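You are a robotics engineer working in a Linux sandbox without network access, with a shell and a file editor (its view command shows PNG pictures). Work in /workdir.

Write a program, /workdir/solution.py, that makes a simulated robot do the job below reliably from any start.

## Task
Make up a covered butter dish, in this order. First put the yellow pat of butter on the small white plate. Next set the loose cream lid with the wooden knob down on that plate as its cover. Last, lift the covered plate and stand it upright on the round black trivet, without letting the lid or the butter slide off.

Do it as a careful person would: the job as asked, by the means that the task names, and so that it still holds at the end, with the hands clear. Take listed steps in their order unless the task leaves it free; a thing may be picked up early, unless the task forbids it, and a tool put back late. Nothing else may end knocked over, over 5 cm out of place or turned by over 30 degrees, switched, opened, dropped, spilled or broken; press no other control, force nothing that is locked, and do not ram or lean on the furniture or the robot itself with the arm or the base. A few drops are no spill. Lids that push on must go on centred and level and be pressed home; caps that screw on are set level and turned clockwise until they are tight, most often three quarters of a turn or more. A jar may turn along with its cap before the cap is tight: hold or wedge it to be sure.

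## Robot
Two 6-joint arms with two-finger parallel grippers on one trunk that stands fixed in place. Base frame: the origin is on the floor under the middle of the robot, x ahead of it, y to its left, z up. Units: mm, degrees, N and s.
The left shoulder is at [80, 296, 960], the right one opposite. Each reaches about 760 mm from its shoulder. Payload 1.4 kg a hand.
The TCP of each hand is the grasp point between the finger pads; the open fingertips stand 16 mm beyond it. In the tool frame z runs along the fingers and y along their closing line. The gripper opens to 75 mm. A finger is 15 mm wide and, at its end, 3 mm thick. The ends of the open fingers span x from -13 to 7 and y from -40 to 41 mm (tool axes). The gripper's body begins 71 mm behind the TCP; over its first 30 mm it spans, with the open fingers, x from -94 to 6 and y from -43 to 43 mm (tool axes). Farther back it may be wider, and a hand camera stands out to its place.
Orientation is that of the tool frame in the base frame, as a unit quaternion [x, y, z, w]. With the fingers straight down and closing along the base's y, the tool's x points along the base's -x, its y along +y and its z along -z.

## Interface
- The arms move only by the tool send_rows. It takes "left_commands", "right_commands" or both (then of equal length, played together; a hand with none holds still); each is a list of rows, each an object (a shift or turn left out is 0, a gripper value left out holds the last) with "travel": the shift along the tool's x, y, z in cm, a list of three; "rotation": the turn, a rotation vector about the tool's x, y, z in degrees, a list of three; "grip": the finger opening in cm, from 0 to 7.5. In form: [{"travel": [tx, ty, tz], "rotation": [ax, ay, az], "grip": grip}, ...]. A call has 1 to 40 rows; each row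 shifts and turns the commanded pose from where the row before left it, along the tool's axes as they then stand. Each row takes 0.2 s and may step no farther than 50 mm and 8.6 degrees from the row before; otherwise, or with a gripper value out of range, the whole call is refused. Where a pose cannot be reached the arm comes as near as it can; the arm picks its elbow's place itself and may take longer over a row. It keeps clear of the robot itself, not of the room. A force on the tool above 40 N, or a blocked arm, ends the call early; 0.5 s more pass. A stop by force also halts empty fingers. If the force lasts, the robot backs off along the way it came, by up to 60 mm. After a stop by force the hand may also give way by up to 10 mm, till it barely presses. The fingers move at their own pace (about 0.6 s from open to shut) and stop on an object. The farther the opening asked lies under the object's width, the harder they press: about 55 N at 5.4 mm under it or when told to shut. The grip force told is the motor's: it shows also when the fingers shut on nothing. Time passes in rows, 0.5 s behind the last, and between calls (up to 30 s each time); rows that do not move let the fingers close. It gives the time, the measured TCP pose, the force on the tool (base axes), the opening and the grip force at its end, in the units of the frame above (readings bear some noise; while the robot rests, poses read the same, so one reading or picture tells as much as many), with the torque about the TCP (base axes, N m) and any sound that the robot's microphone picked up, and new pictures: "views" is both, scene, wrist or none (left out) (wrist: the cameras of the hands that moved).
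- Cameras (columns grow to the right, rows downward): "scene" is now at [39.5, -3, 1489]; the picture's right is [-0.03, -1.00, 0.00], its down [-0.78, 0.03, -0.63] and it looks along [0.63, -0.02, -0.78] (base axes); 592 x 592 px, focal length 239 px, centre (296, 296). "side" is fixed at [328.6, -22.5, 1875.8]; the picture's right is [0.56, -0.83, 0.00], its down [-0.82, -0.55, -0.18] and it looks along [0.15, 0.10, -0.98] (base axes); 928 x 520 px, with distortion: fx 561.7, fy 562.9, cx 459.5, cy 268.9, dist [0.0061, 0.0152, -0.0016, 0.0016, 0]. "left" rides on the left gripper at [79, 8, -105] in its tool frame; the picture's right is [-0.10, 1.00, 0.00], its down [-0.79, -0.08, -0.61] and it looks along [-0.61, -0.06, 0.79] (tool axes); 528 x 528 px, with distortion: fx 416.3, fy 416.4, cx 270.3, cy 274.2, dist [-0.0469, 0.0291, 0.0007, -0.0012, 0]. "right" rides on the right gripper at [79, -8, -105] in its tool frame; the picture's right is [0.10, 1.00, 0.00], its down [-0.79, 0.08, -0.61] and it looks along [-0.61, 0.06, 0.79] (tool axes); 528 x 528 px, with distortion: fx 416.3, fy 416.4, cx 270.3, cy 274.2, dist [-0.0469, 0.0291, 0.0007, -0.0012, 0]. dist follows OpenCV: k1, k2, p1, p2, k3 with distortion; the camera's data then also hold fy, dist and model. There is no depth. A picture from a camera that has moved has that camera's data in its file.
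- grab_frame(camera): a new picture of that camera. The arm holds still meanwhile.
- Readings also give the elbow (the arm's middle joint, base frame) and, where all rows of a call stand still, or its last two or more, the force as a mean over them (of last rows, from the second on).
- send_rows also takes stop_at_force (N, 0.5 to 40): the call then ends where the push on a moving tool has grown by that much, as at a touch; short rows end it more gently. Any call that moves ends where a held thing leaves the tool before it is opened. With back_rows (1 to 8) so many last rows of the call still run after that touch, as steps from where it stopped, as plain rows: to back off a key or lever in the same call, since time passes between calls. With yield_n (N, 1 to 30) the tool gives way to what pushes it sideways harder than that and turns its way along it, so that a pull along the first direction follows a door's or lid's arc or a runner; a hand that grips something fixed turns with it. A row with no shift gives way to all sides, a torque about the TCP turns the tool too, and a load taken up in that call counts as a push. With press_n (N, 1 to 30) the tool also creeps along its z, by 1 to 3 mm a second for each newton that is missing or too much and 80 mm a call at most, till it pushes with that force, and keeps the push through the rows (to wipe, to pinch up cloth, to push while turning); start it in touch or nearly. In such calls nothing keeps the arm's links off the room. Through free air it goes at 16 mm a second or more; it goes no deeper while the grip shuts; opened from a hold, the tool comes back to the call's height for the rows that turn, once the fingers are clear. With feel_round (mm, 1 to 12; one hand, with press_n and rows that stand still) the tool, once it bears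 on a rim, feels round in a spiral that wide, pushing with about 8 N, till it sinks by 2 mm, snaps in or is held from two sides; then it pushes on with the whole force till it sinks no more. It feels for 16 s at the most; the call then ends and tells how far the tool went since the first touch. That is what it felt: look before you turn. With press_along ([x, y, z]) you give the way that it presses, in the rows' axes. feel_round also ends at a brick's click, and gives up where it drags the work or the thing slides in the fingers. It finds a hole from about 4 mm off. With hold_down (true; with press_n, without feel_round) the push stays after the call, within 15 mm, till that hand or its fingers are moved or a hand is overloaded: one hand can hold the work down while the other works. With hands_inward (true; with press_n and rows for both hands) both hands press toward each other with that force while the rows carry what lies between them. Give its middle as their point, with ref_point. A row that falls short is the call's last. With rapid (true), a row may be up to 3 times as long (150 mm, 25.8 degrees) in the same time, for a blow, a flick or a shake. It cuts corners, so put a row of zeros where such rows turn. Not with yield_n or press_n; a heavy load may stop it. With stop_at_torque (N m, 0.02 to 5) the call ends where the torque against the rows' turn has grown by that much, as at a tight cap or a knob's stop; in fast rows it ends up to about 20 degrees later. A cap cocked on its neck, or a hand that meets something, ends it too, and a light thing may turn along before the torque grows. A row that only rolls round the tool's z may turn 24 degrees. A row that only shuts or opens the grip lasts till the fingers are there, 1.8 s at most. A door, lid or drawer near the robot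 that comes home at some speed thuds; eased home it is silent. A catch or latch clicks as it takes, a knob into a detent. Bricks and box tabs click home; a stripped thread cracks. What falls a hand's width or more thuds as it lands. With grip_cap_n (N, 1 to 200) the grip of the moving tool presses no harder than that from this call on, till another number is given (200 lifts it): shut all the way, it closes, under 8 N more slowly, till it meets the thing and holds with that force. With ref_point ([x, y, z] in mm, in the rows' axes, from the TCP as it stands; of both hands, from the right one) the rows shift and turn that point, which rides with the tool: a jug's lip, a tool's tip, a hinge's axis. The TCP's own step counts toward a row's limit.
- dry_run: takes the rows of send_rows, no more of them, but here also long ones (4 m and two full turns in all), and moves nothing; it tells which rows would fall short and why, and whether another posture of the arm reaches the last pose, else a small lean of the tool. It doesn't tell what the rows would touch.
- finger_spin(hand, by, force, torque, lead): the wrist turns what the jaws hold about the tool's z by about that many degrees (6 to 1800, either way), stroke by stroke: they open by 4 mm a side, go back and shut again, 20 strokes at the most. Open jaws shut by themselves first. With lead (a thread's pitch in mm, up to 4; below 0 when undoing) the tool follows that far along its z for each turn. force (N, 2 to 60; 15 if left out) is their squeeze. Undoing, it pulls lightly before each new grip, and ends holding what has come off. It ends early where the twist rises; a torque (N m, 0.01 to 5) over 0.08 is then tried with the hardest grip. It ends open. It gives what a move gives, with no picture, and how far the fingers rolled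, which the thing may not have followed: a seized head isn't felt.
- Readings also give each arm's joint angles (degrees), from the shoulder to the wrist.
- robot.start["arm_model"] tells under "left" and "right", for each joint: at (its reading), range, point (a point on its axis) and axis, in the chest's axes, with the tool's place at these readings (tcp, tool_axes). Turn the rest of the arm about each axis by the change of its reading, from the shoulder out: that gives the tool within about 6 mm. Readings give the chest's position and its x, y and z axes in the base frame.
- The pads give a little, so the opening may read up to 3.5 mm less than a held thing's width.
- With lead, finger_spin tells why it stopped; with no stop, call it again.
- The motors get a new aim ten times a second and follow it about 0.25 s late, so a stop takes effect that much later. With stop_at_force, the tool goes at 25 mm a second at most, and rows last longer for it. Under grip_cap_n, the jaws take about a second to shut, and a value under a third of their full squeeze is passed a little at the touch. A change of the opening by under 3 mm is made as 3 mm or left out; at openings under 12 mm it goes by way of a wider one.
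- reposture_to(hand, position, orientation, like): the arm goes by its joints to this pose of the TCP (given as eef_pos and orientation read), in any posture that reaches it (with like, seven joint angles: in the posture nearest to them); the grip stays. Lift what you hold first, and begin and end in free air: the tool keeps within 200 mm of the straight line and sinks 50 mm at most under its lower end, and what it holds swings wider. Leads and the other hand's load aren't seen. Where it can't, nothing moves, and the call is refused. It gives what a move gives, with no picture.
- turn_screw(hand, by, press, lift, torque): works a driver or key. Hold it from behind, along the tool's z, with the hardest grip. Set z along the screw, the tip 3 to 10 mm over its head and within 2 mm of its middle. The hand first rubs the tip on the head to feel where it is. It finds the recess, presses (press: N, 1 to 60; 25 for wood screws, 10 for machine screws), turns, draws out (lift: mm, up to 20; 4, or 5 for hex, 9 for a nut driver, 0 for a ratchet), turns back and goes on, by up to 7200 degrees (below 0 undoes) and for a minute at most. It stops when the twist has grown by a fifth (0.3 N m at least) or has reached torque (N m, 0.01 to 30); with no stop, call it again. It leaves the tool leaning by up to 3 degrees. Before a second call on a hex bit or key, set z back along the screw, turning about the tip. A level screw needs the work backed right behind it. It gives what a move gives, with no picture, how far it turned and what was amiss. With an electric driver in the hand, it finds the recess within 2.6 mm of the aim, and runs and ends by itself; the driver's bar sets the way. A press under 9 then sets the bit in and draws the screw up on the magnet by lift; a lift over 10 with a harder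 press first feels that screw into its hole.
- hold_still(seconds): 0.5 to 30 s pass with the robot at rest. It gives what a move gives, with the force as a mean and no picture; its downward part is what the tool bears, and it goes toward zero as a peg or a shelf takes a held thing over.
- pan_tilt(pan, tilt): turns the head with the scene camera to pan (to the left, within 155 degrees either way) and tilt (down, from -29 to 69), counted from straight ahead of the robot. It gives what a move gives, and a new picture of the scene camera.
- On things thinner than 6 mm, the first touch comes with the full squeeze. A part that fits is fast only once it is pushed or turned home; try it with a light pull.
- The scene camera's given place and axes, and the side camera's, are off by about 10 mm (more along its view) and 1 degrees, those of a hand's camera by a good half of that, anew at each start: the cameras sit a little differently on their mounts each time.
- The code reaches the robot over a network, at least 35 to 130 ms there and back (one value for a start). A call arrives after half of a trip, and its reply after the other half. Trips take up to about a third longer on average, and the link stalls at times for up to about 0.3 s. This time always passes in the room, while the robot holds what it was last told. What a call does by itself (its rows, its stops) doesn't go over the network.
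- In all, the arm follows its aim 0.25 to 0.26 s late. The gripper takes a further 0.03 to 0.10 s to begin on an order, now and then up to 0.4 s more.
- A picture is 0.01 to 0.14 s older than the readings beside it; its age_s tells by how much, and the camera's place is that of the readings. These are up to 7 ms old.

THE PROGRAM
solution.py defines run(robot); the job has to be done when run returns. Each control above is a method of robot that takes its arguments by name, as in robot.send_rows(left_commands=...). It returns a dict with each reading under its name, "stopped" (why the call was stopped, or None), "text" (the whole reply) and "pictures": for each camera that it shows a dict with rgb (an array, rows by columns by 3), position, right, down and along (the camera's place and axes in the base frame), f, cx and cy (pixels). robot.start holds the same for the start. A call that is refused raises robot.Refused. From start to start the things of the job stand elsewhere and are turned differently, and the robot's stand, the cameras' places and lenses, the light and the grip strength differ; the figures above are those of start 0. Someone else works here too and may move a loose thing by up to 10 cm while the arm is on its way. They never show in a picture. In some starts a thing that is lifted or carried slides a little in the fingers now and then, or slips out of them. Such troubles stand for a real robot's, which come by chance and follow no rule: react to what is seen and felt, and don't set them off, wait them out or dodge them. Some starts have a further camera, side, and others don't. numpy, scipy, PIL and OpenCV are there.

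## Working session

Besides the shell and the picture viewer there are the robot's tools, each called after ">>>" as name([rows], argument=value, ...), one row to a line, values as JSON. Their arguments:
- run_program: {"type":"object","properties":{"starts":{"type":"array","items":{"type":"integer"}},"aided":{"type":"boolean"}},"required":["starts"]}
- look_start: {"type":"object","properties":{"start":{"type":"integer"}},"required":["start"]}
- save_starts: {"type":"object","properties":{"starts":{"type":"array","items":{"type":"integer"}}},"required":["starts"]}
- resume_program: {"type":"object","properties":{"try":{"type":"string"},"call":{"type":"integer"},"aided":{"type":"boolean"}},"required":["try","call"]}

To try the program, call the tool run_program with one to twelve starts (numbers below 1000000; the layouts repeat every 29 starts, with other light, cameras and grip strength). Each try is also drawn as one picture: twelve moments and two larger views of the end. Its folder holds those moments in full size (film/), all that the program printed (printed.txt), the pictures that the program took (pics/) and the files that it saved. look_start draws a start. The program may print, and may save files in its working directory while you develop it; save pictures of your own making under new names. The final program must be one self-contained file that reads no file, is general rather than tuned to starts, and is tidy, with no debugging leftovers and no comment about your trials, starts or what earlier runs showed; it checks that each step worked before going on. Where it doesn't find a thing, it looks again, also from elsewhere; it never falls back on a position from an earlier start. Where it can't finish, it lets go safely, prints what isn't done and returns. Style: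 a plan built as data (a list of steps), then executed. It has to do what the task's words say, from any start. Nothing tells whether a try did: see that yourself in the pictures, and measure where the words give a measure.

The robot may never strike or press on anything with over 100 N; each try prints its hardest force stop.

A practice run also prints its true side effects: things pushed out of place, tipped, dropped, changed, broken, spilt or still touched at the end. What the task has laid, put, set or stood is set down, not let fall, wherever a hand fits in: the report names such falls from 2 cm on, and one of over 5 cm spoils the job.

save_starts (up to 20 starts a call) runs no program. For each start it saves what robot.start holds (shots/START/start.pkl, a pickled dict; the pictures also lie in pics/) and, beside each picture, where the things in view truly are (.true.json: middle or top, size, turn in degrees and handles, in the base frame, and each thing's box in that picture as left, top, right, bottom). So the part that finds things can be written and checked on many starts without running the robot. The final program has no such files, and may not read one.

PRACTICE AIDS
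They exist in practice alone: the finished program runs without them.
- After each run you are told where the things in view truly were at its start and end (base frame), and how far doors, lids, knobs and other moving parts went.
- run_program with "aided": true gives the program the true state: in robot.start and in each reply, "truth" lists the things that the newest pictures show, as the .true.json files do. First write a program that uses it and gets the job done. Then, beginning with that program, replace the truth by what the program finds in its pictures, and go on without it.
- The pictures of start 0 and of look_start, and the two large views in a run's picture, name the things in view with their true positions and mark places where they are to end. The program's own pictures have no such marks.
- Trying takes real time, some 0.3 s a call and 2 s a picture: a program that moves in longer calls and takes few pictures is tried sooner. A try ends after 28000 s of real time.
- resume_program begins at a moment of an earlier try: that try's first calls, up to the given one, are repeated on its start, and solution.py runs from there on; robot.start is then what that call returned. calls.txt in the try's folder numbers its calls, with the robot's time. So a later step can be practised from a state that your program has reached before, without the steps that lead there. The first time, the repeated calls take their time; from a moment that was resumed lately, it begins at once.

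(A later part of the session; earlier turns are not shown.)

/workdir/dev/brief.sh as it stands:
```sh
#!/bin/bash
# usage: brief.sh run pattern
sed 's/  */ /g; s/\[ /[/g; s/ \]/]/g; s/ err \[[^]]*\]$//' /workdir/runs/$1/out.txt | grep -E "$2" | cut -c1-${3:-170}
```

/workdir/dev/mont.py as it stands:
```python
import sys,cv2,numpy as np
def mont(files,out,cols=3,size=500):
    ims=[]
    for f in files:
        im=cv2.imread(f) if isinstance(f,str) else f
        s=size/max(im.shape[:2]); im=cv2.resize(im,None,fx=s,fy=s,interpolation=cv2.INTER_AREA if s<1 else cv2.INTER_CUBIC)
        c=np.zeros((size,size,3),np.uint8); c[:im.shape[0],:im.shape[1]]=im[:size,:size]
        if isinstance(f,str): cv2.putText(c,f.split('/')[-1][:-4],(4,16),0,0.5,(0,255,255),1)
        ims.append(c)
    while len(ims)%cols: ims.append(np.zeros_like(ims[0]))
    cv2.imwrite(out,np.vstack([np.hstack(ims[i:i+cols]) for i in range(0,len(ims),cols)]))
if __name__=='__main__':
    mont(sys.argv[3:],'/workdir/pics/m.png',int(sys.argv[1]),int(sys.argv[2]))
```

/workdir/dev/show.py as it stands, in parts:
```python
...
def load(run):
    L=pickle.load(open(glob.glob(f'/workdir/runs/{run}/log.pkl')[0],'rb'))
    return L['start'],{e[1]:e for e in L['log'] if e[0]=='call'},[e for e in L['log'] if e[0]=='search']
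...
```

```bash
cd /workdir/dev; ./brief.sh 014_start8 '==|!!|PRINT|grip|hold|grasp|fit|note' 150 | awk '$1>=123 || /PRINT/' | sed -n 1,75p
```

```text
123 fit plate 1 0.59 [771.5 -134.6 948.2] tilt 0.8 -true [2.5 -0.6 -0.8]
123 fit trivet 1 0.78 [768.3 -135.6 906.8] tilt 0.4 -true [-1.7 -0.6 -3.2]
123 note trivet 0.78 [768.8 -135.6 906.8] inn [-1. -0.2 -0.] 0.4 -true [-1.2 -0.6 -3.2]
123 hold [-2.6 24. 78.5] up [2.4 48.3 -30.7] at [771. -135.9 948.4] tilt 0.6 (1) -true [2. -1.9 -0.6] True
127 fit plate 1 0.59 [769.5 -135.3 933.5] tilt 0.3 -true [2.5 -3.3 -0.5]
128 fit plate 1 0.54 [767.1 -132.5 933.1] tilt 0.4 -true [0.1 -0.5 -0.9]
128 fit trivet 1 0.63 [768. -135.3 906.6] tilt 0.3 -true [-2. -0.3 -3.4]
128 note trivet 0.63 [768.5 -135.6 906.8] inn [-0.7 0.3 -0.1] 0.3 -true [-1.5 -0.6 -3.2]
128 hold [-2.4 23.8 78.8] up [2.1 48.4 -30.5] at [769.2 -134.9 933.2] tilt 0.3 (0) -true [2.2 -2.9 -0.8] True
130 == release []
131 grip (16,) 16.2 0.0 t 181.0
134 fit lid 1 0.70 [766.1 -139.7 940.5] tilt 0.6 -true [4.1 -6.7 -0.5]
134 note lid 0.70 [765.6 -138.5 938.5] inn [-3. -3.6 2.2] 0.6 -true [3.6 -5.5 -2.5]
134 fit plate 1 0.86 [766.3 -138.4 925.] tilt 0.3 -true [4.3 -6.4 -3.]
134 note plate 0.86 [766.3 -137.7 924.9] inn [-3. -3.2 0.1] 0.3 -true [4.3 -5.7 -3.1]
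134 fit trivet 1 0.40 [766. -137.8 905.5] tilt 0.7 -true [-4. -2.8 -4.5]
134 == survey []
137 fit lid 32 0.48 COLOUR [-20 12 4 4] [-1 0 0 1] [751. -125. 910.] tilt 0.2 -true [-11. 8. -31.]
137 fit lid 1 0.42 [765.6 -134.1 938.8] tilt 0.1 -true [3.6 -1.1 -2.2]
137 fit plate 32 0.85 [764.4 -132.3 925.4] tilt 1.7 -true [2.4 -0.3 -2.6]
137 fit butter 192 0.32 COLOUR [-3 6 2 7] [756.2 -107.5 929.9] tilt 0.1 -true [-4.8 22.5 -4.1]
137 fit butter 6 0.15 COLOUR [11 1 0 15] [764.1 -130.2 929.7] tilt 0.0 -true [3.1 -0.2 -4.3]
137 fit trivet 32 0.63 [763.4 -132.6 914.8] tilt 0.8 -true [-6.6 2.4 4.8]
137 note trivet 0.63 [769.8 -134.2 906.9] inn [-4.9 1.2 7.9] 0.8 -true [-0.2 0.8 -3.1]
137 note plate 0.85 [764.6 -135.2 925.] inn [-2.1 5. -0.8] 1.6 -true [2.6 -3.2 -3.]
138 fit lid 96 0.62 COLOUR [16 17 6 19] [3 2 1 18] [931.1 252.6 909.2] tilt 1.3 -true [169.1 385.6 -32.8]
138 fit plate 96 0.85 [766.1 -134. 924.3] tilt 1.3 -true [4.1 -2. -3.7]
138 fit butter 576 0.55 COLOUR [-54 10 23 11] [692.6 186.6 906.1] tilt 0.4 -true [-68.4 316.6 -27.9]
138 fit butter 6 0.21 COLOUR [10 1 -1 14] [759.6 -133.7 927.6] tilt 0.1 -true [-1.4 -3.7 -6.4]
138 fit trivet 96 0.58 [767.4 -135.1 912.2] tilt 1.5 -true [-2.6 -0.1 2.2]
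138 fit trivet 1 0.51 [769.8 -136. 907.8] tilt 0.3 -true [-0.2 -1. -2.2]
138 note lid 0.50 [815.6 361.1 907.] inn [50.6 497. -31.5] 1.1 -true [53.6 494.1 -35.]
139 fit lid 96 0.55 COLOUR [22 18 7 22] [1 1 1 18] [930.6 256.3 909.2] tilt 1.2 -true [168.6 388.3 -31.8]
139 fit lid 1 0.40 COLOUR [18 0 -1 14] [-6 54 16 26] [815.2 361.9 906.3] tilt 0.2 -true [53.2 493.9 -34.7]
139 fit plate 96 0.86 [764.3 -134.9 923.9] tilt 1.6 -true [2.3 -2.9 -4.1]
139 fit butter 576 0.47 COLOUR [-44 9 7 7] [877.5 390.5 906.5] tilt 0.3 -true [116.5 520.5 -27.5]
139 fit butter 6 0.13 COLOUR [8 1 -1 13] [762.3 -135.1 928.8] tilt 0.0 -true [1.3 -5.1 -5.2]
139 fit trivet 96 0.52 COLOUR [-40 13 41 15] [687.5 288.9 902.6] tilt 2.4 -true [-82.5 423.9 -7.4]
139 fit trivet 1 0.53 [768.9 -136.7 906.2] tilt 0.3 -true [-1.1 -1.7 -3.8]
PRINT Setback: cannot see the butter
139 == survey []
140 fit lid 40 0.60 COLOUR [14 14 5 19] [2 1 1 16] [928.8 254. 909.4] tilt 1.0 -true [166.8 386. -32.6]
140 fit lid 1 0.46 COLOUR [12 1 0 12] [-8 48 15 20] [815.9 361. 906.4] tilt 0.3 -true [53.9 493. -35.6]
140 fit plate 40 0.87 [766. -134.4 924.] tilt 1.6 -true [4. -2.4 -4.]
140 fit butter 240 0.44 COLOUR [-38 12 9 8] [873.8 385.2 908.3] tilt 0.0 -true [112.8 515.2 -25.7]
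140 fit butter 6 0.15 COLOUR [12 1 0 14] [764. -130.8 929.6] tilt 0.0 -true [3. -0.8 -4.4]
140 fit trivet 40 0.64 [766.1 -135.4 912.1] tilt 1.7 -true [-3.9 -0.4 2.1]
140 note trivet 0.64 [770.8 -136.3 907.] inn [-5. 1. 5.1] 1.7 -true [0.8 -1.3 -3.]
140 note plate 0.87 [764.1 -134.6 924.9] inn [1.5 0.8 -1.3] 1.6 -true [2.1 -2.6 -3.1]
141 fit lid 96 0.60 COLOUR [16 17 6 20] [3 2 1 18] [930.7 252. 909.] tilt 1.4 -true [168.7 384. -32.]
141 fit lid 1 0.45 [815.5 360.6 906.6] tilt 0.3 -true [53.5 492.6 -34.4]
141 fit plate 96 0.86 [765.7 -134.3 924.4] tilt 1.2 -true [3.7 -2.3 -3.6]
141 fit butter 576 0.51 COLOUR [-39 12 9 6] [876.7 386.1 908.4] tilt 0.2 -true [115.7 516.1 -25.6]
141 fit butter 6 0.17 COLOUR [17 -1 -3 16] [762.3 -133.4 928.7] tilt 0.0 -true [1.3 -3.4 -5.3]
141 fit trivet 96 0.64 [770.1 -136.2 912.] tilt 2.5 -true [0.1 -1.2 2.]
142 fit lid 96 0.53 COLOUR [21 17 7 22] [3 2 1 18] [929.4 255.6 909.5] tilt 1.1 -true [167.4 387.6 -32.5]
142 fit lid 1 0.37 COLOUR [16 0 -1 14] [-12 56 17 24] [814.3 361.5 906.3] tilt 0.2 -true [52.3 493.5 -35.7]
142 fit plate 96 0.86 [762.5 -135.2 924.8] tilt 1.5 -true [0.5 -3.2 -3.2]
142 fit butter 576 0.46 COLOUR [-42 9 7 7] [874.1 388.4 908.] tilt 0.3 -true [113.1 518.4 -26.]
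142 fit butter 6 0.15 COLOUR [10 1 -1 14] [761.9 -134.2 928.5] tilt 0.0 -true [0.9 -4.2 -5.5]
142 fit trivet 96 0.58 [763.3 -135.8 910.9] tilt 0.7 -true [-6.7 -0.8 0.9]
142 fit trivet 1 0.54 [768.4 -137.1 906.3] tilt 0.3 -true [-1.6 -2.1 -3.7]
PRINT Setback: cannot see the lid and the butter
142 == survey []
143 fit lid 40 0.57 COLOUR [16 14 6 19] [1 0 -1 18] [927.7 253.1 909.5] tilt 1.1 -true [165.7 385.1 -31.5]
143 fit lid 1 0.45 COLOUR [11 1 -1 13] [-10 50 15 20] [814.8 361.1 906.4] tilt 0.3 -true [52.8 493.1 -34.6]
143 fit plate 40 0.86 [764. -134.6 925.] tilt 1.4 -true [2. -2.6 -3.]
143 fit butter 240 0.47 COLOUR [-29 12 8 10] [870.1 398.8 906.9] tilt 0.3 -true [109.1 528.8 -27.1]
143 fit butter 6 0.14 COLOUR [11 1 0 15] [764. -131.3 929.5] tilt 0.0 -true [3. -1.3 -4.5]
143 fit trivet 40 0.69 [768.4 -136.4 912.1] tilt 2.0 -true [-1.6 -1.4 2.1]
143 note trivet 0.69 [770.8 -136.7 906.9] inn [-2.4 0.2 5.2] 2.0 -true [0.8 -1.7 -3.1]
143 note plate 0.86 [762.8 -134.3 924.9] inn [-0.7 0.2 -1.3] 1.2 -true [0.8 -2.3 -3.1]
144 fit lid 96 0.61 COLOUR [15 15 6 20] [3 2 0 18] [928. 251.6 908.9] tilt 1.4 -true [166. 383.6 -32.1]
144 fit lid 1 0.44 COLOUR [14 0 -1 12] [-12 47 15 18] [813.7 359.8 905.8] tilt 0.2 -true [51.7 491.8 -35.2]
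144 fit plate 96 0.87 [767. -134.4 922.5] tilt 1.4 -true [5. -2.4 -5.5]
```

```bash
cd /workdir/dev; cat z1.py | head -40; ./brief.sh 014_start8 '==|!!|PRINT|grip|hold|grasp' 150 | awk '$1>=140 || /PRINT/' | sed -n 1,60p
```

```text
from show import *
ims=[]
for a in sys.argv[2:]:
    if '_' in a: st,calls,S=load(a); continue
    n=int(a)
    for e in S:
        if e[1]==n and e[2]==sys.argv[1] and len(e[6])==1 and pic_of(calls,e)[0]==n and not np.allclose(np.diag(e[7])[:3],49):
            _,v=view_of(calls,e); rgb=pic_of(calls,e)[1]['rgb'].copy(); rgb[v.hidden>0]=(rgb[v.hidden>0]*[1,.8,.8]).astype(np.uint8)
            im=draw(v,rgb,[(shape_of(e),Pose(*e[6][0]),(0,255,255)),(shape_of(e),Pose(*e[4][0][0]),(0,0,255))],4)
            c=(4*v.project(Pose(*e[6][0]).p)).astype(int); im=cv2.copyMakeBorder(im,400,400,400,400,0)[c[1]+400-300:c[1]+400+200,c[0]+400-350:c[0]+400+350].copy()
            cv2.putText(im,f'{n} {e[4][0][1]:.2f}',(4,22),0,.8,(0,255,255),2); ims.append(im); break
while len(ims)%2: ims.append(ims[-1]*0)
cv2.imwrite('/workdir/pics/m.png',np.vstack([np.hstack(ims[i:i+2]) for i in range(0,len(ims),2)]))
PRINT Setback: cannot see the butter
PRINT Setback: cannot see the lid and the butter
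142 == survey []
PRINT Setback: cannot see the lid and the butter
145 == survey []
PRINT Setback: cannot see the lid and the butter
148 == survey []
PRINT Setback: cannot see the butter
151 == survey []
PRINT Setback: cannot see the butter
154 == survey []
PRINT Setback: cannot see the butter
157 == survey []
PRINT Setback: cannot see the butter
160 == survey []
161 grasp right [682. -150.4 945.8] lean 58 skew -0 m53 clear 5 cpu 0.0
161 == take ['set the plate aside']
161 grasp right [682. -150.4 945.8] lean 58 skew -0 m53 clear 5 cpu 0.0
162 grip (40,) 40.2 0.1 t 267.4
164 grasp right [683.9 -149. 945.9] lean 58 skew -0 m53 clear 4 cpu 0.0
165 grip (28,) 28.1 0.0 t 273.8
176 grip (16,) 16.2 0.0 t 281.8
179 grip (0, 200) 2.2 56.5 t 285.0
179 == carry []
182 hold [-0.8 23.3 78.9] up [1.3 48.6 -30.3] at [759.7 -132. 962.7] tilt 2.3 (2) -true [-1.3 0. -4.3] True
184 hold [-1.3 23.3 78.6] up [1.5 48.6 -30.3] at [657.2 -66.6 968.4] tilt 1.3 (1) -true [-0.8 -0.6 -5.6] True
186 hold [-0.9 23.6 78.8] up [1.5 48.7 -30.2] at [553. -23.7 975.] tilt 0.8 (2) -true [-1. -0.7 -7.] True
PRINT Setback: the plate has tipped in the fingers
197 == release []
198 grip (16,) 16.2 0.0 t 323.2
201 == survey []
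PRINT Setback: cannot see the butter
205 == survey []
PRINT Setback: cannot see the butter
PRINT Not done: put the butter on the plate; cover the plate with the lid
```

```bash
cd /workdir/dev; python - <<'E'
import pickle, cv2, numpy as np
d=pickle.load(open('/workdir/runs/014_start8/log.pkl','rb'))
ims=[]
for e in d['log']:
    if e[0]=='call' and e[1] in (137,138):
        p=e[4]['pictures']['scene']; im=np.asarray(p['rgb'])
        if e[1]==137: c=im[170:330,130:450]
        else: c=im[150:310,130:450]
        ims.append(cv2.resize(c,None,fx=3.6,fy=3.6,interpolation=cv2.INTER_CUBIC))
cv2.imwrite('/workdir/pics/m.png',np.vstack(ims)[:,:,::-1])
E
```

```text
(no output)
```

View /workdir/pics/m.png

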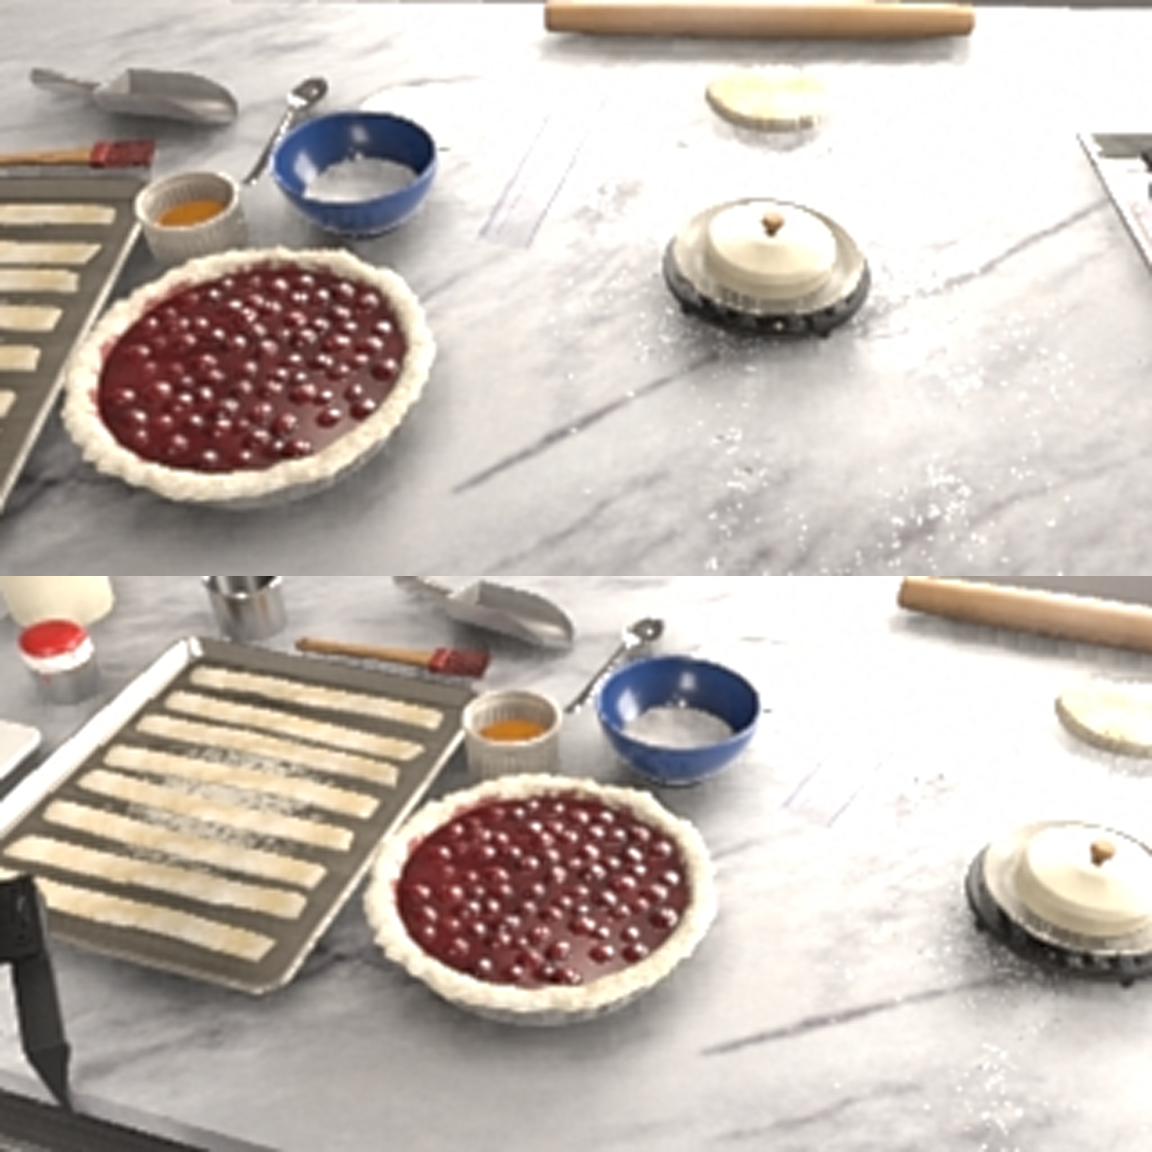

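```bash
cd /workdir/dev; ./brief.sh 014_start15 '==|!!|PRINT|grip|grasp|fit butter|note butter|move r' 150 | sed -n 1,42p; echo ------; ./brief.sh 014_start5 '==|!!|PRINT|grip|grasp|move|note' 150 | grep -B26 -A12 '!!'
```

```text
0 == survey []
3 move r [397 -301 1005] by [0 0 120] err [-1.8 -0.7 0.6] 0.1 F [-4.9 0.2 -3.7] w 75.0 m3
4 move r [238 -461 1030] by [-10 -224 24] err [0.6 1.3 -0.2] 0.4 F [3.3 1.4 2.3] w 75.0 m43
5 fit butter 576 0.77 [529.3 -145.3 894.8] tilt 0.9 -true [24.3 3.7 -15.2]
5 note butter 0.77 [515.9 -143.4 909.7] -true [10.9 5.6 -0.3]
5 grasp right [510. -143. 929.6] lean 48 skew -22 m80 clear 15 cpu 0.2
5 == take ['put the butter on the plate']
5 grasp right [510. -143. 929.6] lean 48 skew -22 m80 clear 15 cpu 0.2
6 grip (75,) 75.0 0.0 t 13.9
9 grip (70,) 70.0 0.2 t 21.1
10 move r [428 -138 1018] by [302 218 -12] err [0.7 -2. -1.1] 0.2 F [3.7 0.2 2.4] w 70.0 m80
11 fit butter 6 0.66 [500.8 -150.6 904.2] tilt 1.4 -true [-4.2 -1.6 -5.8]
11 note butter 0.66 [504.6 -146.1 909.5] inn [-6.6 -6.2 -6.1] 1.4 -true [-0.4 2.9 -0.5]
11 grasp right [498.9 -146. 928.7] lean 45 skew -20 m80 clear 22 cpu 0.1
12 move r [462 -146 965] by [25 -18 -56] err [1.1 0. 1.4] 0.5 F [1.9 0. 1.8] w 70.0 m82
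13 move r [467 -146 961] by [3 -2 -6] err [-1.5 0.1 -2.1] 0.3 F [-1.1 1.3 0.6] w 70.0 m82
14 fit butter 6 0.56 [508.7 -148.8 910.2] tilt 0.2 -true [3.7 0.2 0.2]
14 note butter 0.56 [505.8 -146.9 909.1] inn [4.1 -2.7 0.7] 0.2 -true [0.8 2.1 -0.9]
15 move r [480 -146 949] by [14 -7 -8] err [-1.5 0.5 -2.4] 0.6 F [-3.8 -0.3 -0.1] w 70.0 m81
16 move r [485 -146 944] by [6 -2 -3] err [0.1 0.1 0.1] 0.3 F [-5.8 0.8 -1.1] w 70.0 m80
17 fit butter 6 0.55 [506.4 -147.4 909.5] tilt 0.2 -true [1.4 1.6 -0.5]
17 note butter 0.55 [506.2 -147.1 909.] inn [0.6 -0.5 0.4] 0.2 -true [1.2 1.9 -1.]
18 move r [496 -146 933] by [10 -4 -10] err [3.1 0.2 3.1] 0.8 F [-2.1 -0.5 1.2] w 70.0 m79
19 move r [501 -147 928] by [1 -2 -8] err [1.8 0.5 -0.3] 0.3 F [-6.5 0. -1.1] w 70.0 m79
20 fit butter 6 0.57 [519.2 -147.2 903.7] tilt 2.5 -true [14.2 1.8 -6.3]
20 note butter 0.57 [518.3 -147.2 910.7] inn [13. -0.1 -5.3] 2.5 -true [13.3 1.8 0.7]
21 move r [479 -145 954] by [-20 9 21] err [4.3 -1.1 0.3] 0.9 F [7.7 -0.1 0.6] w 70.0 m81
21 grasp right [512.6 -146.9 930.] lean 45 skew -22 m75 clear 22 cpu 0.2
22 move r [435 -143 1023] by [-44 20 68] err [-1.7 0.9 -1.2] 0.2 F [0.4 -0.7 -2.] w 70.0 m74
23 fit butter 6 0.41 [515.1 -145.6 906.6] tilt 0.3 -true [10.1 3.4 -3.4]
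23 note butter 0.41 [518.6 -146.1 909.] inn [-3.1 1.7 -4.1] 0.3 -true [13.6 2.9 -1.]
23 grasp right [512.9 -145.8 928.3] lean 45 skew -21 m76 clear 22 cpu 0.2
24 move r [476 -144 965] by [37 -17 -58] err [0.1 0.7 4.9] 0.6 F [-0.2 1.2 2.3] w 70.0 m78
25 move r [481 -145 960] by [4 -3 -10] err [-1.9 -0.6 -2.6] 0.8 F [-0.4 -0.4 0.3] w 70.0 m78
26 fit butter 6 0.51 [523.6 -146.4 906.9] tilt 0.6 -true [18.6 2.6 -3.1]
26 note butter 0.51 [521.2 -145.8 909.] inn [5. -0.3 -2.2] 0.6 -true [16.2 3.2 -1.]
27 move r [495 -143 949] by [16 -3 -10] err [-0.2 1.4 -1.1] 0.6 F [-7.3 -0.8 -1.2] w 70.0 m76
28 move r [500 -144 944] by [5 -3 -4] err [1.7 0.3 1.2] 0.7 F [-2.2 0.6 0.8] w 70.0 m75
29 move r [500 -144 944] by [-2 0 -1] err [1.1 -0. 1.] 0.4 F [0. 0.4 1.2] w 70.0 m75
30 fit butter 6 0.47 [521.5 -146.3 909.9] tilt 0.3 -true [16.5 2.7 -0.1]
30 note butter 0.47 [521.6 -146.1 908.9] inn [0.3 -0.6 0.8] 0.3 -true [16.6 2.9 -1.1]
31 move r [511 -146 933] by [8 -6 -11] err [0.1 -0.6 0.6] 0.4 F [-2.5 0.1 2.9] w 70.0 m76
------
82 grasp left [351.9 207.3 929.3] lean 58 skew 0 m32 clear 27 cpu 0.0
82 == take ['stand the covered plate on the trivet']
82 grasp left [351.9 207.3 929.3] lean 58 skew 0 m32 clear 27 cpu 0.0
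83 grip (75,) 75.0 0.1 t 128.4
84 move r [300 -199 1110] by [151 218 80] err [1. -2.8 0.3] 0.9 F [-0.1 -2.2 2.8] w 75.0 m89
85 note lid 0.88 [429.3 185.6 921.6] inn [-0.4 -1.3 -3.9] 0.9 -true [-3.7 -1.4 -1.4]
85 note plate 0.82 [428. 185.4 908.] inn [-0.3 0.5 0.2] 0.3 -true [-4. -0.6 -2.]
85 note trivet 0.85 [785.6 165.8 908.1] inn [0.5 -1.4 -0.7] 0.1 -true [-8.4 -2.2 -1.9]
86 grip (40,) 40.0 0.1 t 135.2
87 move l [263 235 1003] by [92 -208 -28] err [0.4 -0.9 1.9] 0.3 F [-0.6 2.9 2.9] w 40.0 m62
88 note lid 0.74 [429.1 185.3 921.9] inn [-1.7 -1.2 -5.7] 1.1 -true [-3.9 -1.7 -1.1]
88 note plate 0.87 [428.5 184.7 908.4] inn [0.6 -0.8 -0.3] 0.3 -true [-3.5 -1.3 -1.6]
88 grasp left [352. 206.5 929.6] lean 58 skew 0 m32 clear 27 cpu 0.0
89 grip (28,) 28.2 0.1 t 140.8
90 move l [310 220 957] by [49 0 -50] err [0.6 1.7 -1.6] 0.3 F [-1.7 -1.3 -0.9] w 28.2 m34
91 move l [316 218 953] by [5 -2 -2] err [-0.6 -0.8 -2.7] 0.5 F [-2.5 0.6 -2.1] w 28.2 m33
92 note lid 0.74 [429.6 184.9 921.6] inn [1.4 -1.3 3.2] 0.8 -true [-3.4 -2.1 -2.4]
92 note plate 0.80 [428.5 184.4 908.1] inn [-0.2 -0.5 0.5] 0.1 -true [-3.5 -1.6 -1.9]
93 move l [327 214 946] by [13 0 -3] err [-1.7 -1. -2.2] 0.8 F [-1.8 2.5 3.1] w 28.2 m31
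94 move l [333 212 942] by [8 1 -1] err [0.9 -0.9 -0.4] 0.3 F [-2.2 -1.2 0.9] w 28.2 m31
95 note lid 0.64 [429.7 185. 921.5] inn [0.4 -0.2 0.1] 0.4 -true [-3.3 -2. -1.5]
95 note plate 0.78 [428.2 184.6 908.3] inn [-0.5 0.4 0.6] 0.4 -true [-3.8 -1.4 -1.7]
96 move l [343 209 935] by [10 1 -6] err [0. -0.7 -1.6] 0.4 F [2.4 2.6 2.2] w 28.2 m31
97 note lid 0.70 [429.7 185. 921.5] inn [0.3 -0. -0.5] 0.8 -true [-3.3 -2. -1.5]
97 note plate 0.78 [428.4 184.6 907.9] inn [0.4 -0. -0.5] 0.2 -true [-3.6 -1.4 -2.1]
98 grip (16,) 16.4 0.0 t 148.3
99 !! [('stopped', 'stopped in row 1 (left hand): the force on the tool passed its limit at 40 N (the readings are from after the stop); the commanded
99 move l [352 206 929] by [9 0 -5] err [-3.3 -1.2 -2.] 0.6 F [0.1 1.1 0.] w 16.4 m32
PRINT Setback: the left arm was stopped: stopped in row 1 (left hand): the force on the tool passed its limit at 40 N (the readings are from after the
99 == survey []
100 move l [348 206 1003] by [0 0 76] err [1. 0.2 -1.6] 0.2 F [0.3 -0.3 -4.9] w 16.4 m75
101 move l [238 460 1030] by [88 263 29] err [-1.5 -0.1 1.6] 0.1 F [-3. -1.4 -2.] w 16.4 m44
102 move r [238 -461 1030] by [128 -235 -81] err [0.1 0.3 -0.8] 0.4 F [-2.8 1.3 -1.1] w 75.0 m43
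103 note trivet 0.92 [785.9 165.3 907.8] inn [-7. -1. 5.2] 0.4 -true [-8.1 -2.7 -2.2]
103 note plate 0.91 [428.5 184.8 907.9] inn [-0.5 0.1 0.9] 0.3 -true [-3.5 -1.2 -2.1]
103 note lid 0.87 [430.8 185. 921.7] inn [7.1 2.2 -7.3] 1.9 -true [-2.2 -2. -1.3]
103 grasp left [351.8 206.7 929.3] lean 58 skew 0 m32 clear 27 cpu 0.0
103 == take ['stand the covered plate on the trivet']
103 grasp left [351.8 206.7 929.3] lean 58 skew 0 m32 clear 27 cpu 0.0
```

```bash
cd /workdir/dev; ./brief.sh 014_start2 '==|!!|PRINT|grip|grasp|move|hold|fit plate|note (lid|plate)' 150 | grep -B34 -A16 'PRINT Setback'
```

```text
95 grip (40,) 39.5 0.1 t 143.3
96 move l [301 207 1005] by [150 -212 -27] err [-2.9 -1.5 2.5] 0.2 F [0.3 3. -0.6] w 39.5 m66
97 note lid 0.77 [465.7 149.6 924.4] inn [-0.7 -0.4 -4.] 2.7 -true [-7.3 4.6 1.4]
97 fit plate 1 0.87 [461.9 147.1 912.2] tilt 1.0 -true [-8.1 5.1 2.2]
97 note plate 0.87 [462. 147.5 910.9] inn [-0.5 -0.7 1.5] 1.0 -true [-8. 5.5 0.9]
97 grasp left [386.9 173.8 932.2] lean 58 skew 0 m55 clear 27 cpu 0.0
98 grip (28,) 27.5 0.1 t 149.0
99 move l [346 189 960] by [51 1 -49] err [1. -0.2 3.2] 0.4 F [-0.8 1.6 2.6] w 27.5 m49
100 move l [351 187 956] by [5 0 -7] err [0.3 -0.6 -1.] 0.2 F [1. 1.3 1.7] w 27.5 m49
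101 note lid 0.73 [465.1 149.4 924.6] inn [-0.6 -1.5 0.6] 1.3 -true [-7.9 4.4 1.6]
101 fit plate 1 0.78 [460.9 147. 912.3] tilt 0.8 -true [-9.1 5. 2.3]
101 note plate 0.78 [461.2 147.1 911.3] inn [-0.8 -0.6 1.3] 0.8 -true [-8.8 5.1 1.3]
102 move l [362 183 949] by [11 -1 -6] err [-1.7 -0.6 -2.6] 0.6 F [-3.2 0. -0.9] w 27.5 m50
103 move l [367 181 945] by [8 1 -1] err [0.7 0.6 -0.5] 0.3 F [-1.8 -1.2 -0.4] w 27.5 m51
104 note lid 0.73 [465.3 149.7 925.1] inn [-0.3 -0.1 0.3] 1.0 -true [-7.7 5.7 2.1]
104 fit plate 1 0.81 [461.4 147.1 912.3] tilt 0.6 -true [-8.6 5.1 2.3]
104 note plate 0.81 [461.1 147. 911.5] inn [0.3 0. 0.8] 0.6 -true [-8.9 5. 1.5]
105 move l [372 179 942] by [4 -1 -2] err [0.8 0.4 0.2] 0.1 F [-3.5 -0.4 0.9] w 27.5 m52
106 move l [377 177 939] by [5 0 -4] err [-0.1 -0.2 0.4] 0.1 F [-3.4 1.4 0.] w 27.5 m53
107 note lid 0.76 [465.1 149.7 925.3] inn [-0.7 -0.1 0.4] 1.0 -true [-7.9 5.7 1.3]
107 fit plate 1 0.76 [461.3 147.5 912.5] tilt 1.0 -true [-8.7 5.5 2.5]
107 note plate 0.76 [460.9 147.1 911.7] inn [0.2 0.6 0.7] 1.0 -true [-9.1 5.1 1.7]
108 grip (16,) 15.9 0.0 t 156.4
109 move l [386 173 933] by [7 0 -8] err [-1. 0.3 -0.8] 0.2 F [-4.6 0.2 -0.4] w 15.9 m55
110 note lid 0.72 [465.2 149.3 925.4] inn [-0.2 -0.5 0.] 0.4 -true [-7.8 5.3 2.4]
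110 fit plate 1 0.81 [462.1 146.7 912.2] tilt 1.0 -true [-7.9 4.7 2.2]
110 note plate 0.81 [461.2 146.6 911.5] inn [1.2 -0.4 0.4] 1.0 -true [-8.8 4.6 1.5]
111 grip (0, 200) 1.7 58.1 t 159.6
111 == carry []
112 move l [384 174 968] by [0 0 39] err [1.9 1.5 1.8] 0.4 F [-0. 0.9 -5.6] w 1.8 m73
113 fit plate 1 0.58 [459.7 149.2 945.6] tilt 2.3 -true [-11.3 7.2 -1.4]
114 hold [-0.7 -20.8 78.5] up [-0.5 -49.6 -28.8] at [459.7 149.2 945.6] tilt 2.3 (2) -true [-11.3 7.2 -1.4] True
115 move l [495 142 969] by [113 6 -1] err [1.9 -0.3 4.1] 0.5 F [-4.9 0.1 -3.3] w 1.0 m79
116 fit plate 1 0.52 [572.3 117.1 931.1] tilt 14.3 -true [-12.7 9.1 6.1]
PRINT Setback: the plate has tipped in the fingers
118 move l [497 141 999] by [0 0 25] err [1.9 0.3 -1.8] 0.4 F [0.3 -0.2 -6.4] w 1.6 m80
119 move l [385 174 1000] by [-118 -10 3] err [3.5 -0.7 8.2] 1.6 F [3.9 -0.5 -1.7] w 1.7 m85
120 move l [385 174 938] by [-4 1 -71] err [3.4 -0.1 10.8] 2.1 F [-0.2 -0.4 0.7] w 0.6 m57
121 move l [385 174 938] by [-3 0 -11] err [2.2 -0.2 4.7] 1.5 F [0.3 -0.8 -0.9] w 0.6 m57
122 move l [385 174 938] by [-2 0 -5] err [2.1 -0.8 3.4] 1.2 F [-2.5 0.2 -2.] w 0.6 m57
123 move l [385 174 931] by [-4 1 -14] err [0.1 -0.7 6.] 1.4 F [-3. -0.7 6.] w 0.6 m54
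123 == release []
124 grip (16,) 15.9 1.4 t 189.4
125 move l [355 185 948] by [-30 0 19] err [-10. 0.4 -15.7] 4.5 F [2.3 0.1 -0.4] w 15.6 m46
126 move l [295 207 1003] by [-54 -1 70] err [-2.2 -1.3 -3.5] 0.6 F [2.3 -1.5 -4.7] w 15.6 m63
127 note lid 0.75 [458.5 156.6 925.1] inn [-10.9 8. -1.8] 1.1 -true [-2.5 6.6 1.1]
127 fit plate 1 0.84 [452.5 154.7 912.8] tilt 1.7 -true [-3.5 7.7 2.8]
127 note plate 0.84 [452. 153.3 911.2] inn [-7.5 7. 1.3] 1.7 -true [-4. 6.3 1.2]
127 == survey []
128 move l [238 461 1030] by [130 227 29] err [0.2 -0.6 0.] 0.2 F [-2.6 -1. -2.] w 15.6 m43
129 move r [238 -461 1030] by [104 -221 -82] err [1.2 2.3 -1.3] 0.9 F [-4.3 0.8 -4.] w 74.7 m43
```

```bash
cd /workdir/dev; python z1.py butter 014_start15 14 17 20 23 26 30; ./brief.sh 014_start15 '==|!!|PRINT|grip|grasp|fit butter|note butter|move r' 150 | sed -n 43,75p
```

```text
32 move r [516 -146 928] by [5 -1 -6] err [-4.3 -0. 5.4] 0.4 F [-3.2 1.9 3.8] w 70.0 m75
33 move r [516 -146 928] by [4 0 -5] err [-3.9 0.2 4.7] 0.6 F [-12.5 1.3 6.] w 70.0 m75
34 move r [516 -146 928] by [4 0 -5] err [-3.7 0.5 4.3] 0.5 F [-10.8 3. 11.] w 70.1 m75
35 move r [516 -146 928] by [4 -1 -4] err [-3.4 0.6 3.9] 0.6 F [-16.9 4.3 11.6] w 70.1 m75
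36 move r [516 -146 928] by [3 -1 -4] err [-3.1 0.4 3.5] 0.7 F [-14.1 6.4 14.6] w 70.0 m75
37 fit butter 6 0.47 [520.8 -144. 908.8] tilt 0.3 -true [15.8 5. -1.2]
37 note butter 0.47 [521.5 -144.8 909.1] inn [-0.7 2.1 -0.1] 0.3 -true [16.5 4.2 -0.9]
38 move r [516 -145 928] by [3 2 -4] err [-2.6 -1.3 3.3] 1.0 F [-21.1 3.2 14.6] w 70.1 m75
39 move r [516 -145 928] by [3 1 -3] err [-2.1 -1.3 3.1] 0.9 F [-20.9 5.3 17.2] w 70.2 m75
40 move r [516 -145 928] by [2 1 -3] err [-1.8 -1. 2.9] 1.0 F [-18.6 5.2 19.2] w 70.2 m75
41 grip (0, 3.5) 65.3 4.7 t 57.5
PRINT Setback: the fingers missed the butter
42 == release []
43 grip (70,) 70.4 0.8 t 60.5
44 move r [490 -144 956] by [-23 10 25] err [20.4 -8.9 -22.1] 3.1 F [1.8 1.8 4.7] w 70.4 m76
45 move r [437 -140 1024] by [-67 34 90] err [2. 1.7 -12.8] 3.5 F [-0.9 -1. -2.4] w 70.3 m73
46 fit butter 6 0.50 [511.6 -144. 914.2] tilt 0.4 -true [6.6 5. 4.2]
46 note butter 0.50 [515.4 -146.8 909.] inn [-10.2 3.3 5.1] 0.4 -true [10.4 2.2 -1.]
46 == survey []
48 move r [238 -461 1030] by [64 -372 24] err [-0.9 -0.4 4.2] 0.8 F [-1.5 1.2 -2.7] w 70.3 m42
49 fit butter 186 0.74 [510.8 -149.1 904.8] tilt 0.5 -true [5.8 -0.1 -5.2]
49 note butter 0.74 [509.5 -148.4 907.7] inn [0.4 -0.7 -2.8] 0.5 -true [4.5 0.6 -2.3]
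49 grasp right [503.9 -148.2 927.] lean 45 skew -21 m79 clear 22 cpu 0.2
49 == take ['put the butter on the plate']
49 grasp right [503.9 -148.2 927.] lean 45 skew -21 m79 clear 22 cpu 0.2
50 grip (75,) 75.0 0.0 t 78.8
53 grip (70,) 70.3 0.1 t 85.5
54 move r [426 -145 1020] by [297 217 -15] err [-1.1 0.5 3.5] 0.4 F [0.6 -0.7 0.3] w 70.3 m78
55 fit butter 6 0.58 [508.6 -149.1 907.8] tilt 0.2 -true [3.6 -0.1 -2.2]
55 note butter 0.58 [509.2 -148.8 907.7] inn [-0.8 -0.7 -0.] 0.2 -true [4.2 0.2 -2.3]
55 grasp right [503.5 -148.5 926.9] lean 45 skew -22 m79 clear 22 cpu 0.2
56 move r [467 -147 964] by [38 -16 -60] err [1. -0.2 4.6] 0.7 F [-0.2 0.5 1.3] w 70.3 m81
57 move r [472 -147 959] by [4 -2 -10] err [-0.3 0.8 -2.4] 0.2 F [-3. 0.8 -0.7] w 70.3 m81Traceback (most recent call last):
  File "/workdir/dev/z1.py", line 13, in <module>
    cv2.imwrite('/workdir/pics/m.png',np.vstack([np.hstack(ims[i:i+2]) for i in range(0,len(ims),2)]))
                                      ~~~~~~~~~^^^^^^^^^^^^^^^^^^^^^^^^^^^^^^^^^^^^^^^^^^^^^^^^^^^^^^
    return _nx.concatenate(arrs, 0, dtype=dtype, casting=casting)
           ~~~~~~~~~~~~~~~^^^^^^^^^^^^^^^^^^^^^^^^^^^^^^^^^^^^^^^
ValueError: need at least one array to concatenate
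```

View /workdir/pics/m.png

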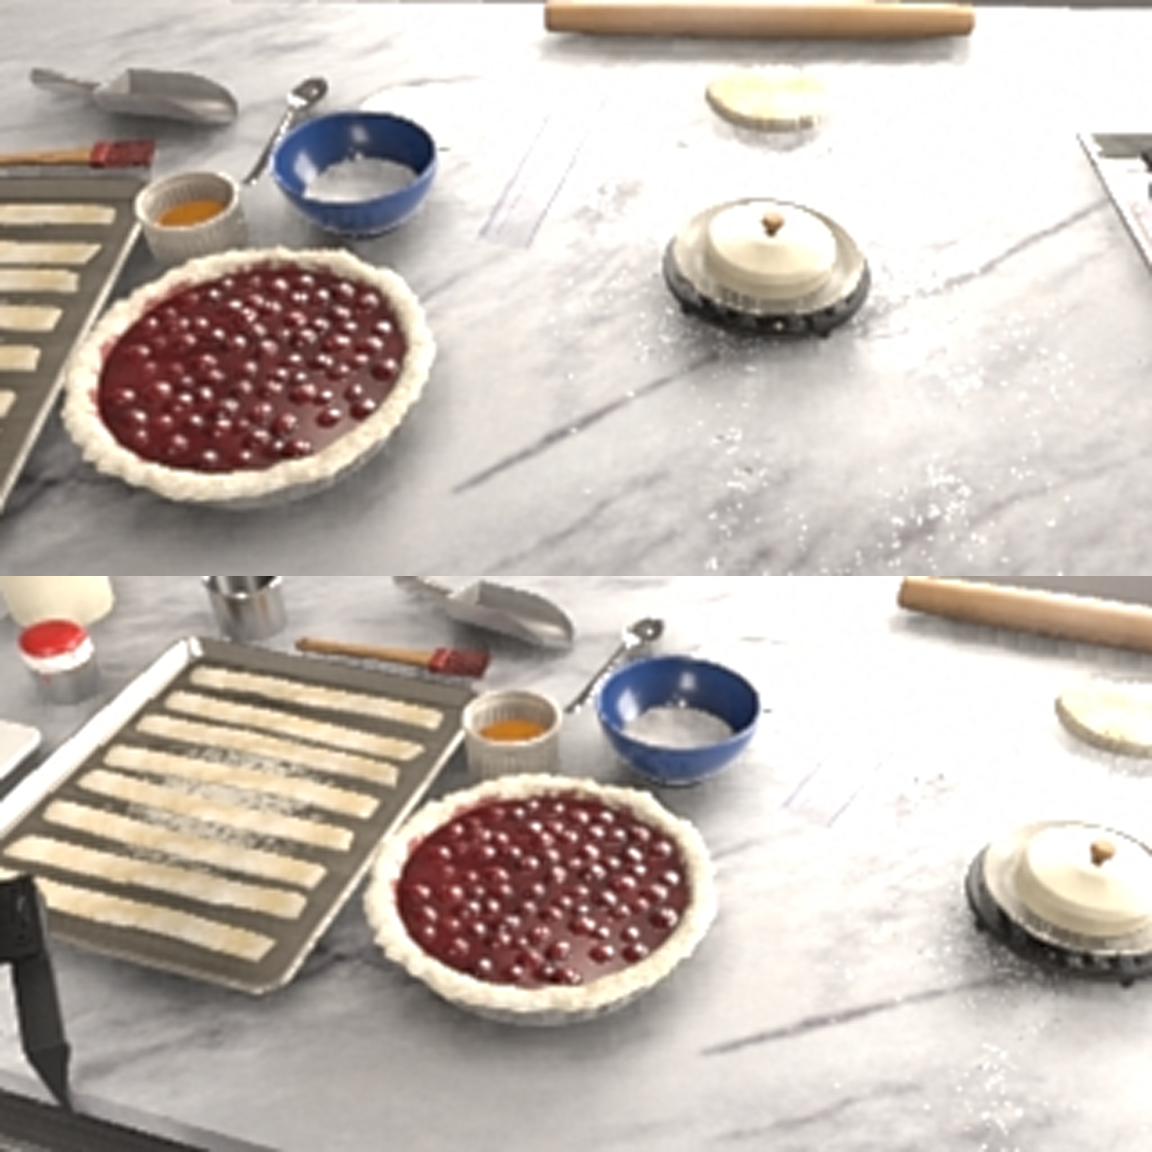

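```bash
cd /workdir/dev; cat show.py; python show.py 3 430 014_start15 11 14 17 20 23 37
```

```text
from lib import *
from mont import mont
def load(run):
    L=pickle.load(open(glob.glob(f'/workdir/runs/{run}/log.pkl')[0],'rb'))
    return L['start'],{e[1]:e for e in L['log'] if e[0]=='call'},[e for e in L['log'] if e[0]=='search']
def frame(calls,searches,n,overlay=True,s=1):
    pic=list(calls[n][4]['pictures'].values())[0]; im=pic['rgb']
    for e in searches:
        if e[1] in (n,n+1) and pic_of(calls,e)[0]==n and overlay:
            v=View(pic,Pose(*e[3])); pose,sc=e[4][0]
            im=draw(v,im,[(shape_of(e),Pose(*pose),(0,200,0) if sc>0.38 else (0,0,255))])[...,::-1]
    im=im[...,::-1].copy()
    if calls[n][2]=='pan_tilt': im=cv2.resize(im[150:400,170:420],(528,528),interpolation=cv2.INTER_CUBIC)
    cv2.putText(im,str(n)+' '+' '.join(f'{e[2][0]}{e[4][0][1]:.2f}' for e in searches if e[1] in (n,n+1) and pic_of(calls,e)[0]==n),(4,18),0,.6,(0,255,255),2)
    return im
if __name__=='__main__':
    ims=[]
    for a in sys.argv[3:]:
        if '_' in a: st,calls,searches=load(a); continue
        if not calls[int(a.rstrip('r'))][4]['pictures']: print('no picture at',a); continue
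        ims.append(frame(calls,searches,int(a.rstrip('r')),not a.endswith('r')))
    mont(ims,'/workdir/pics/m.png',int(sys.argv[1]),int(sys.argv[2]))
```

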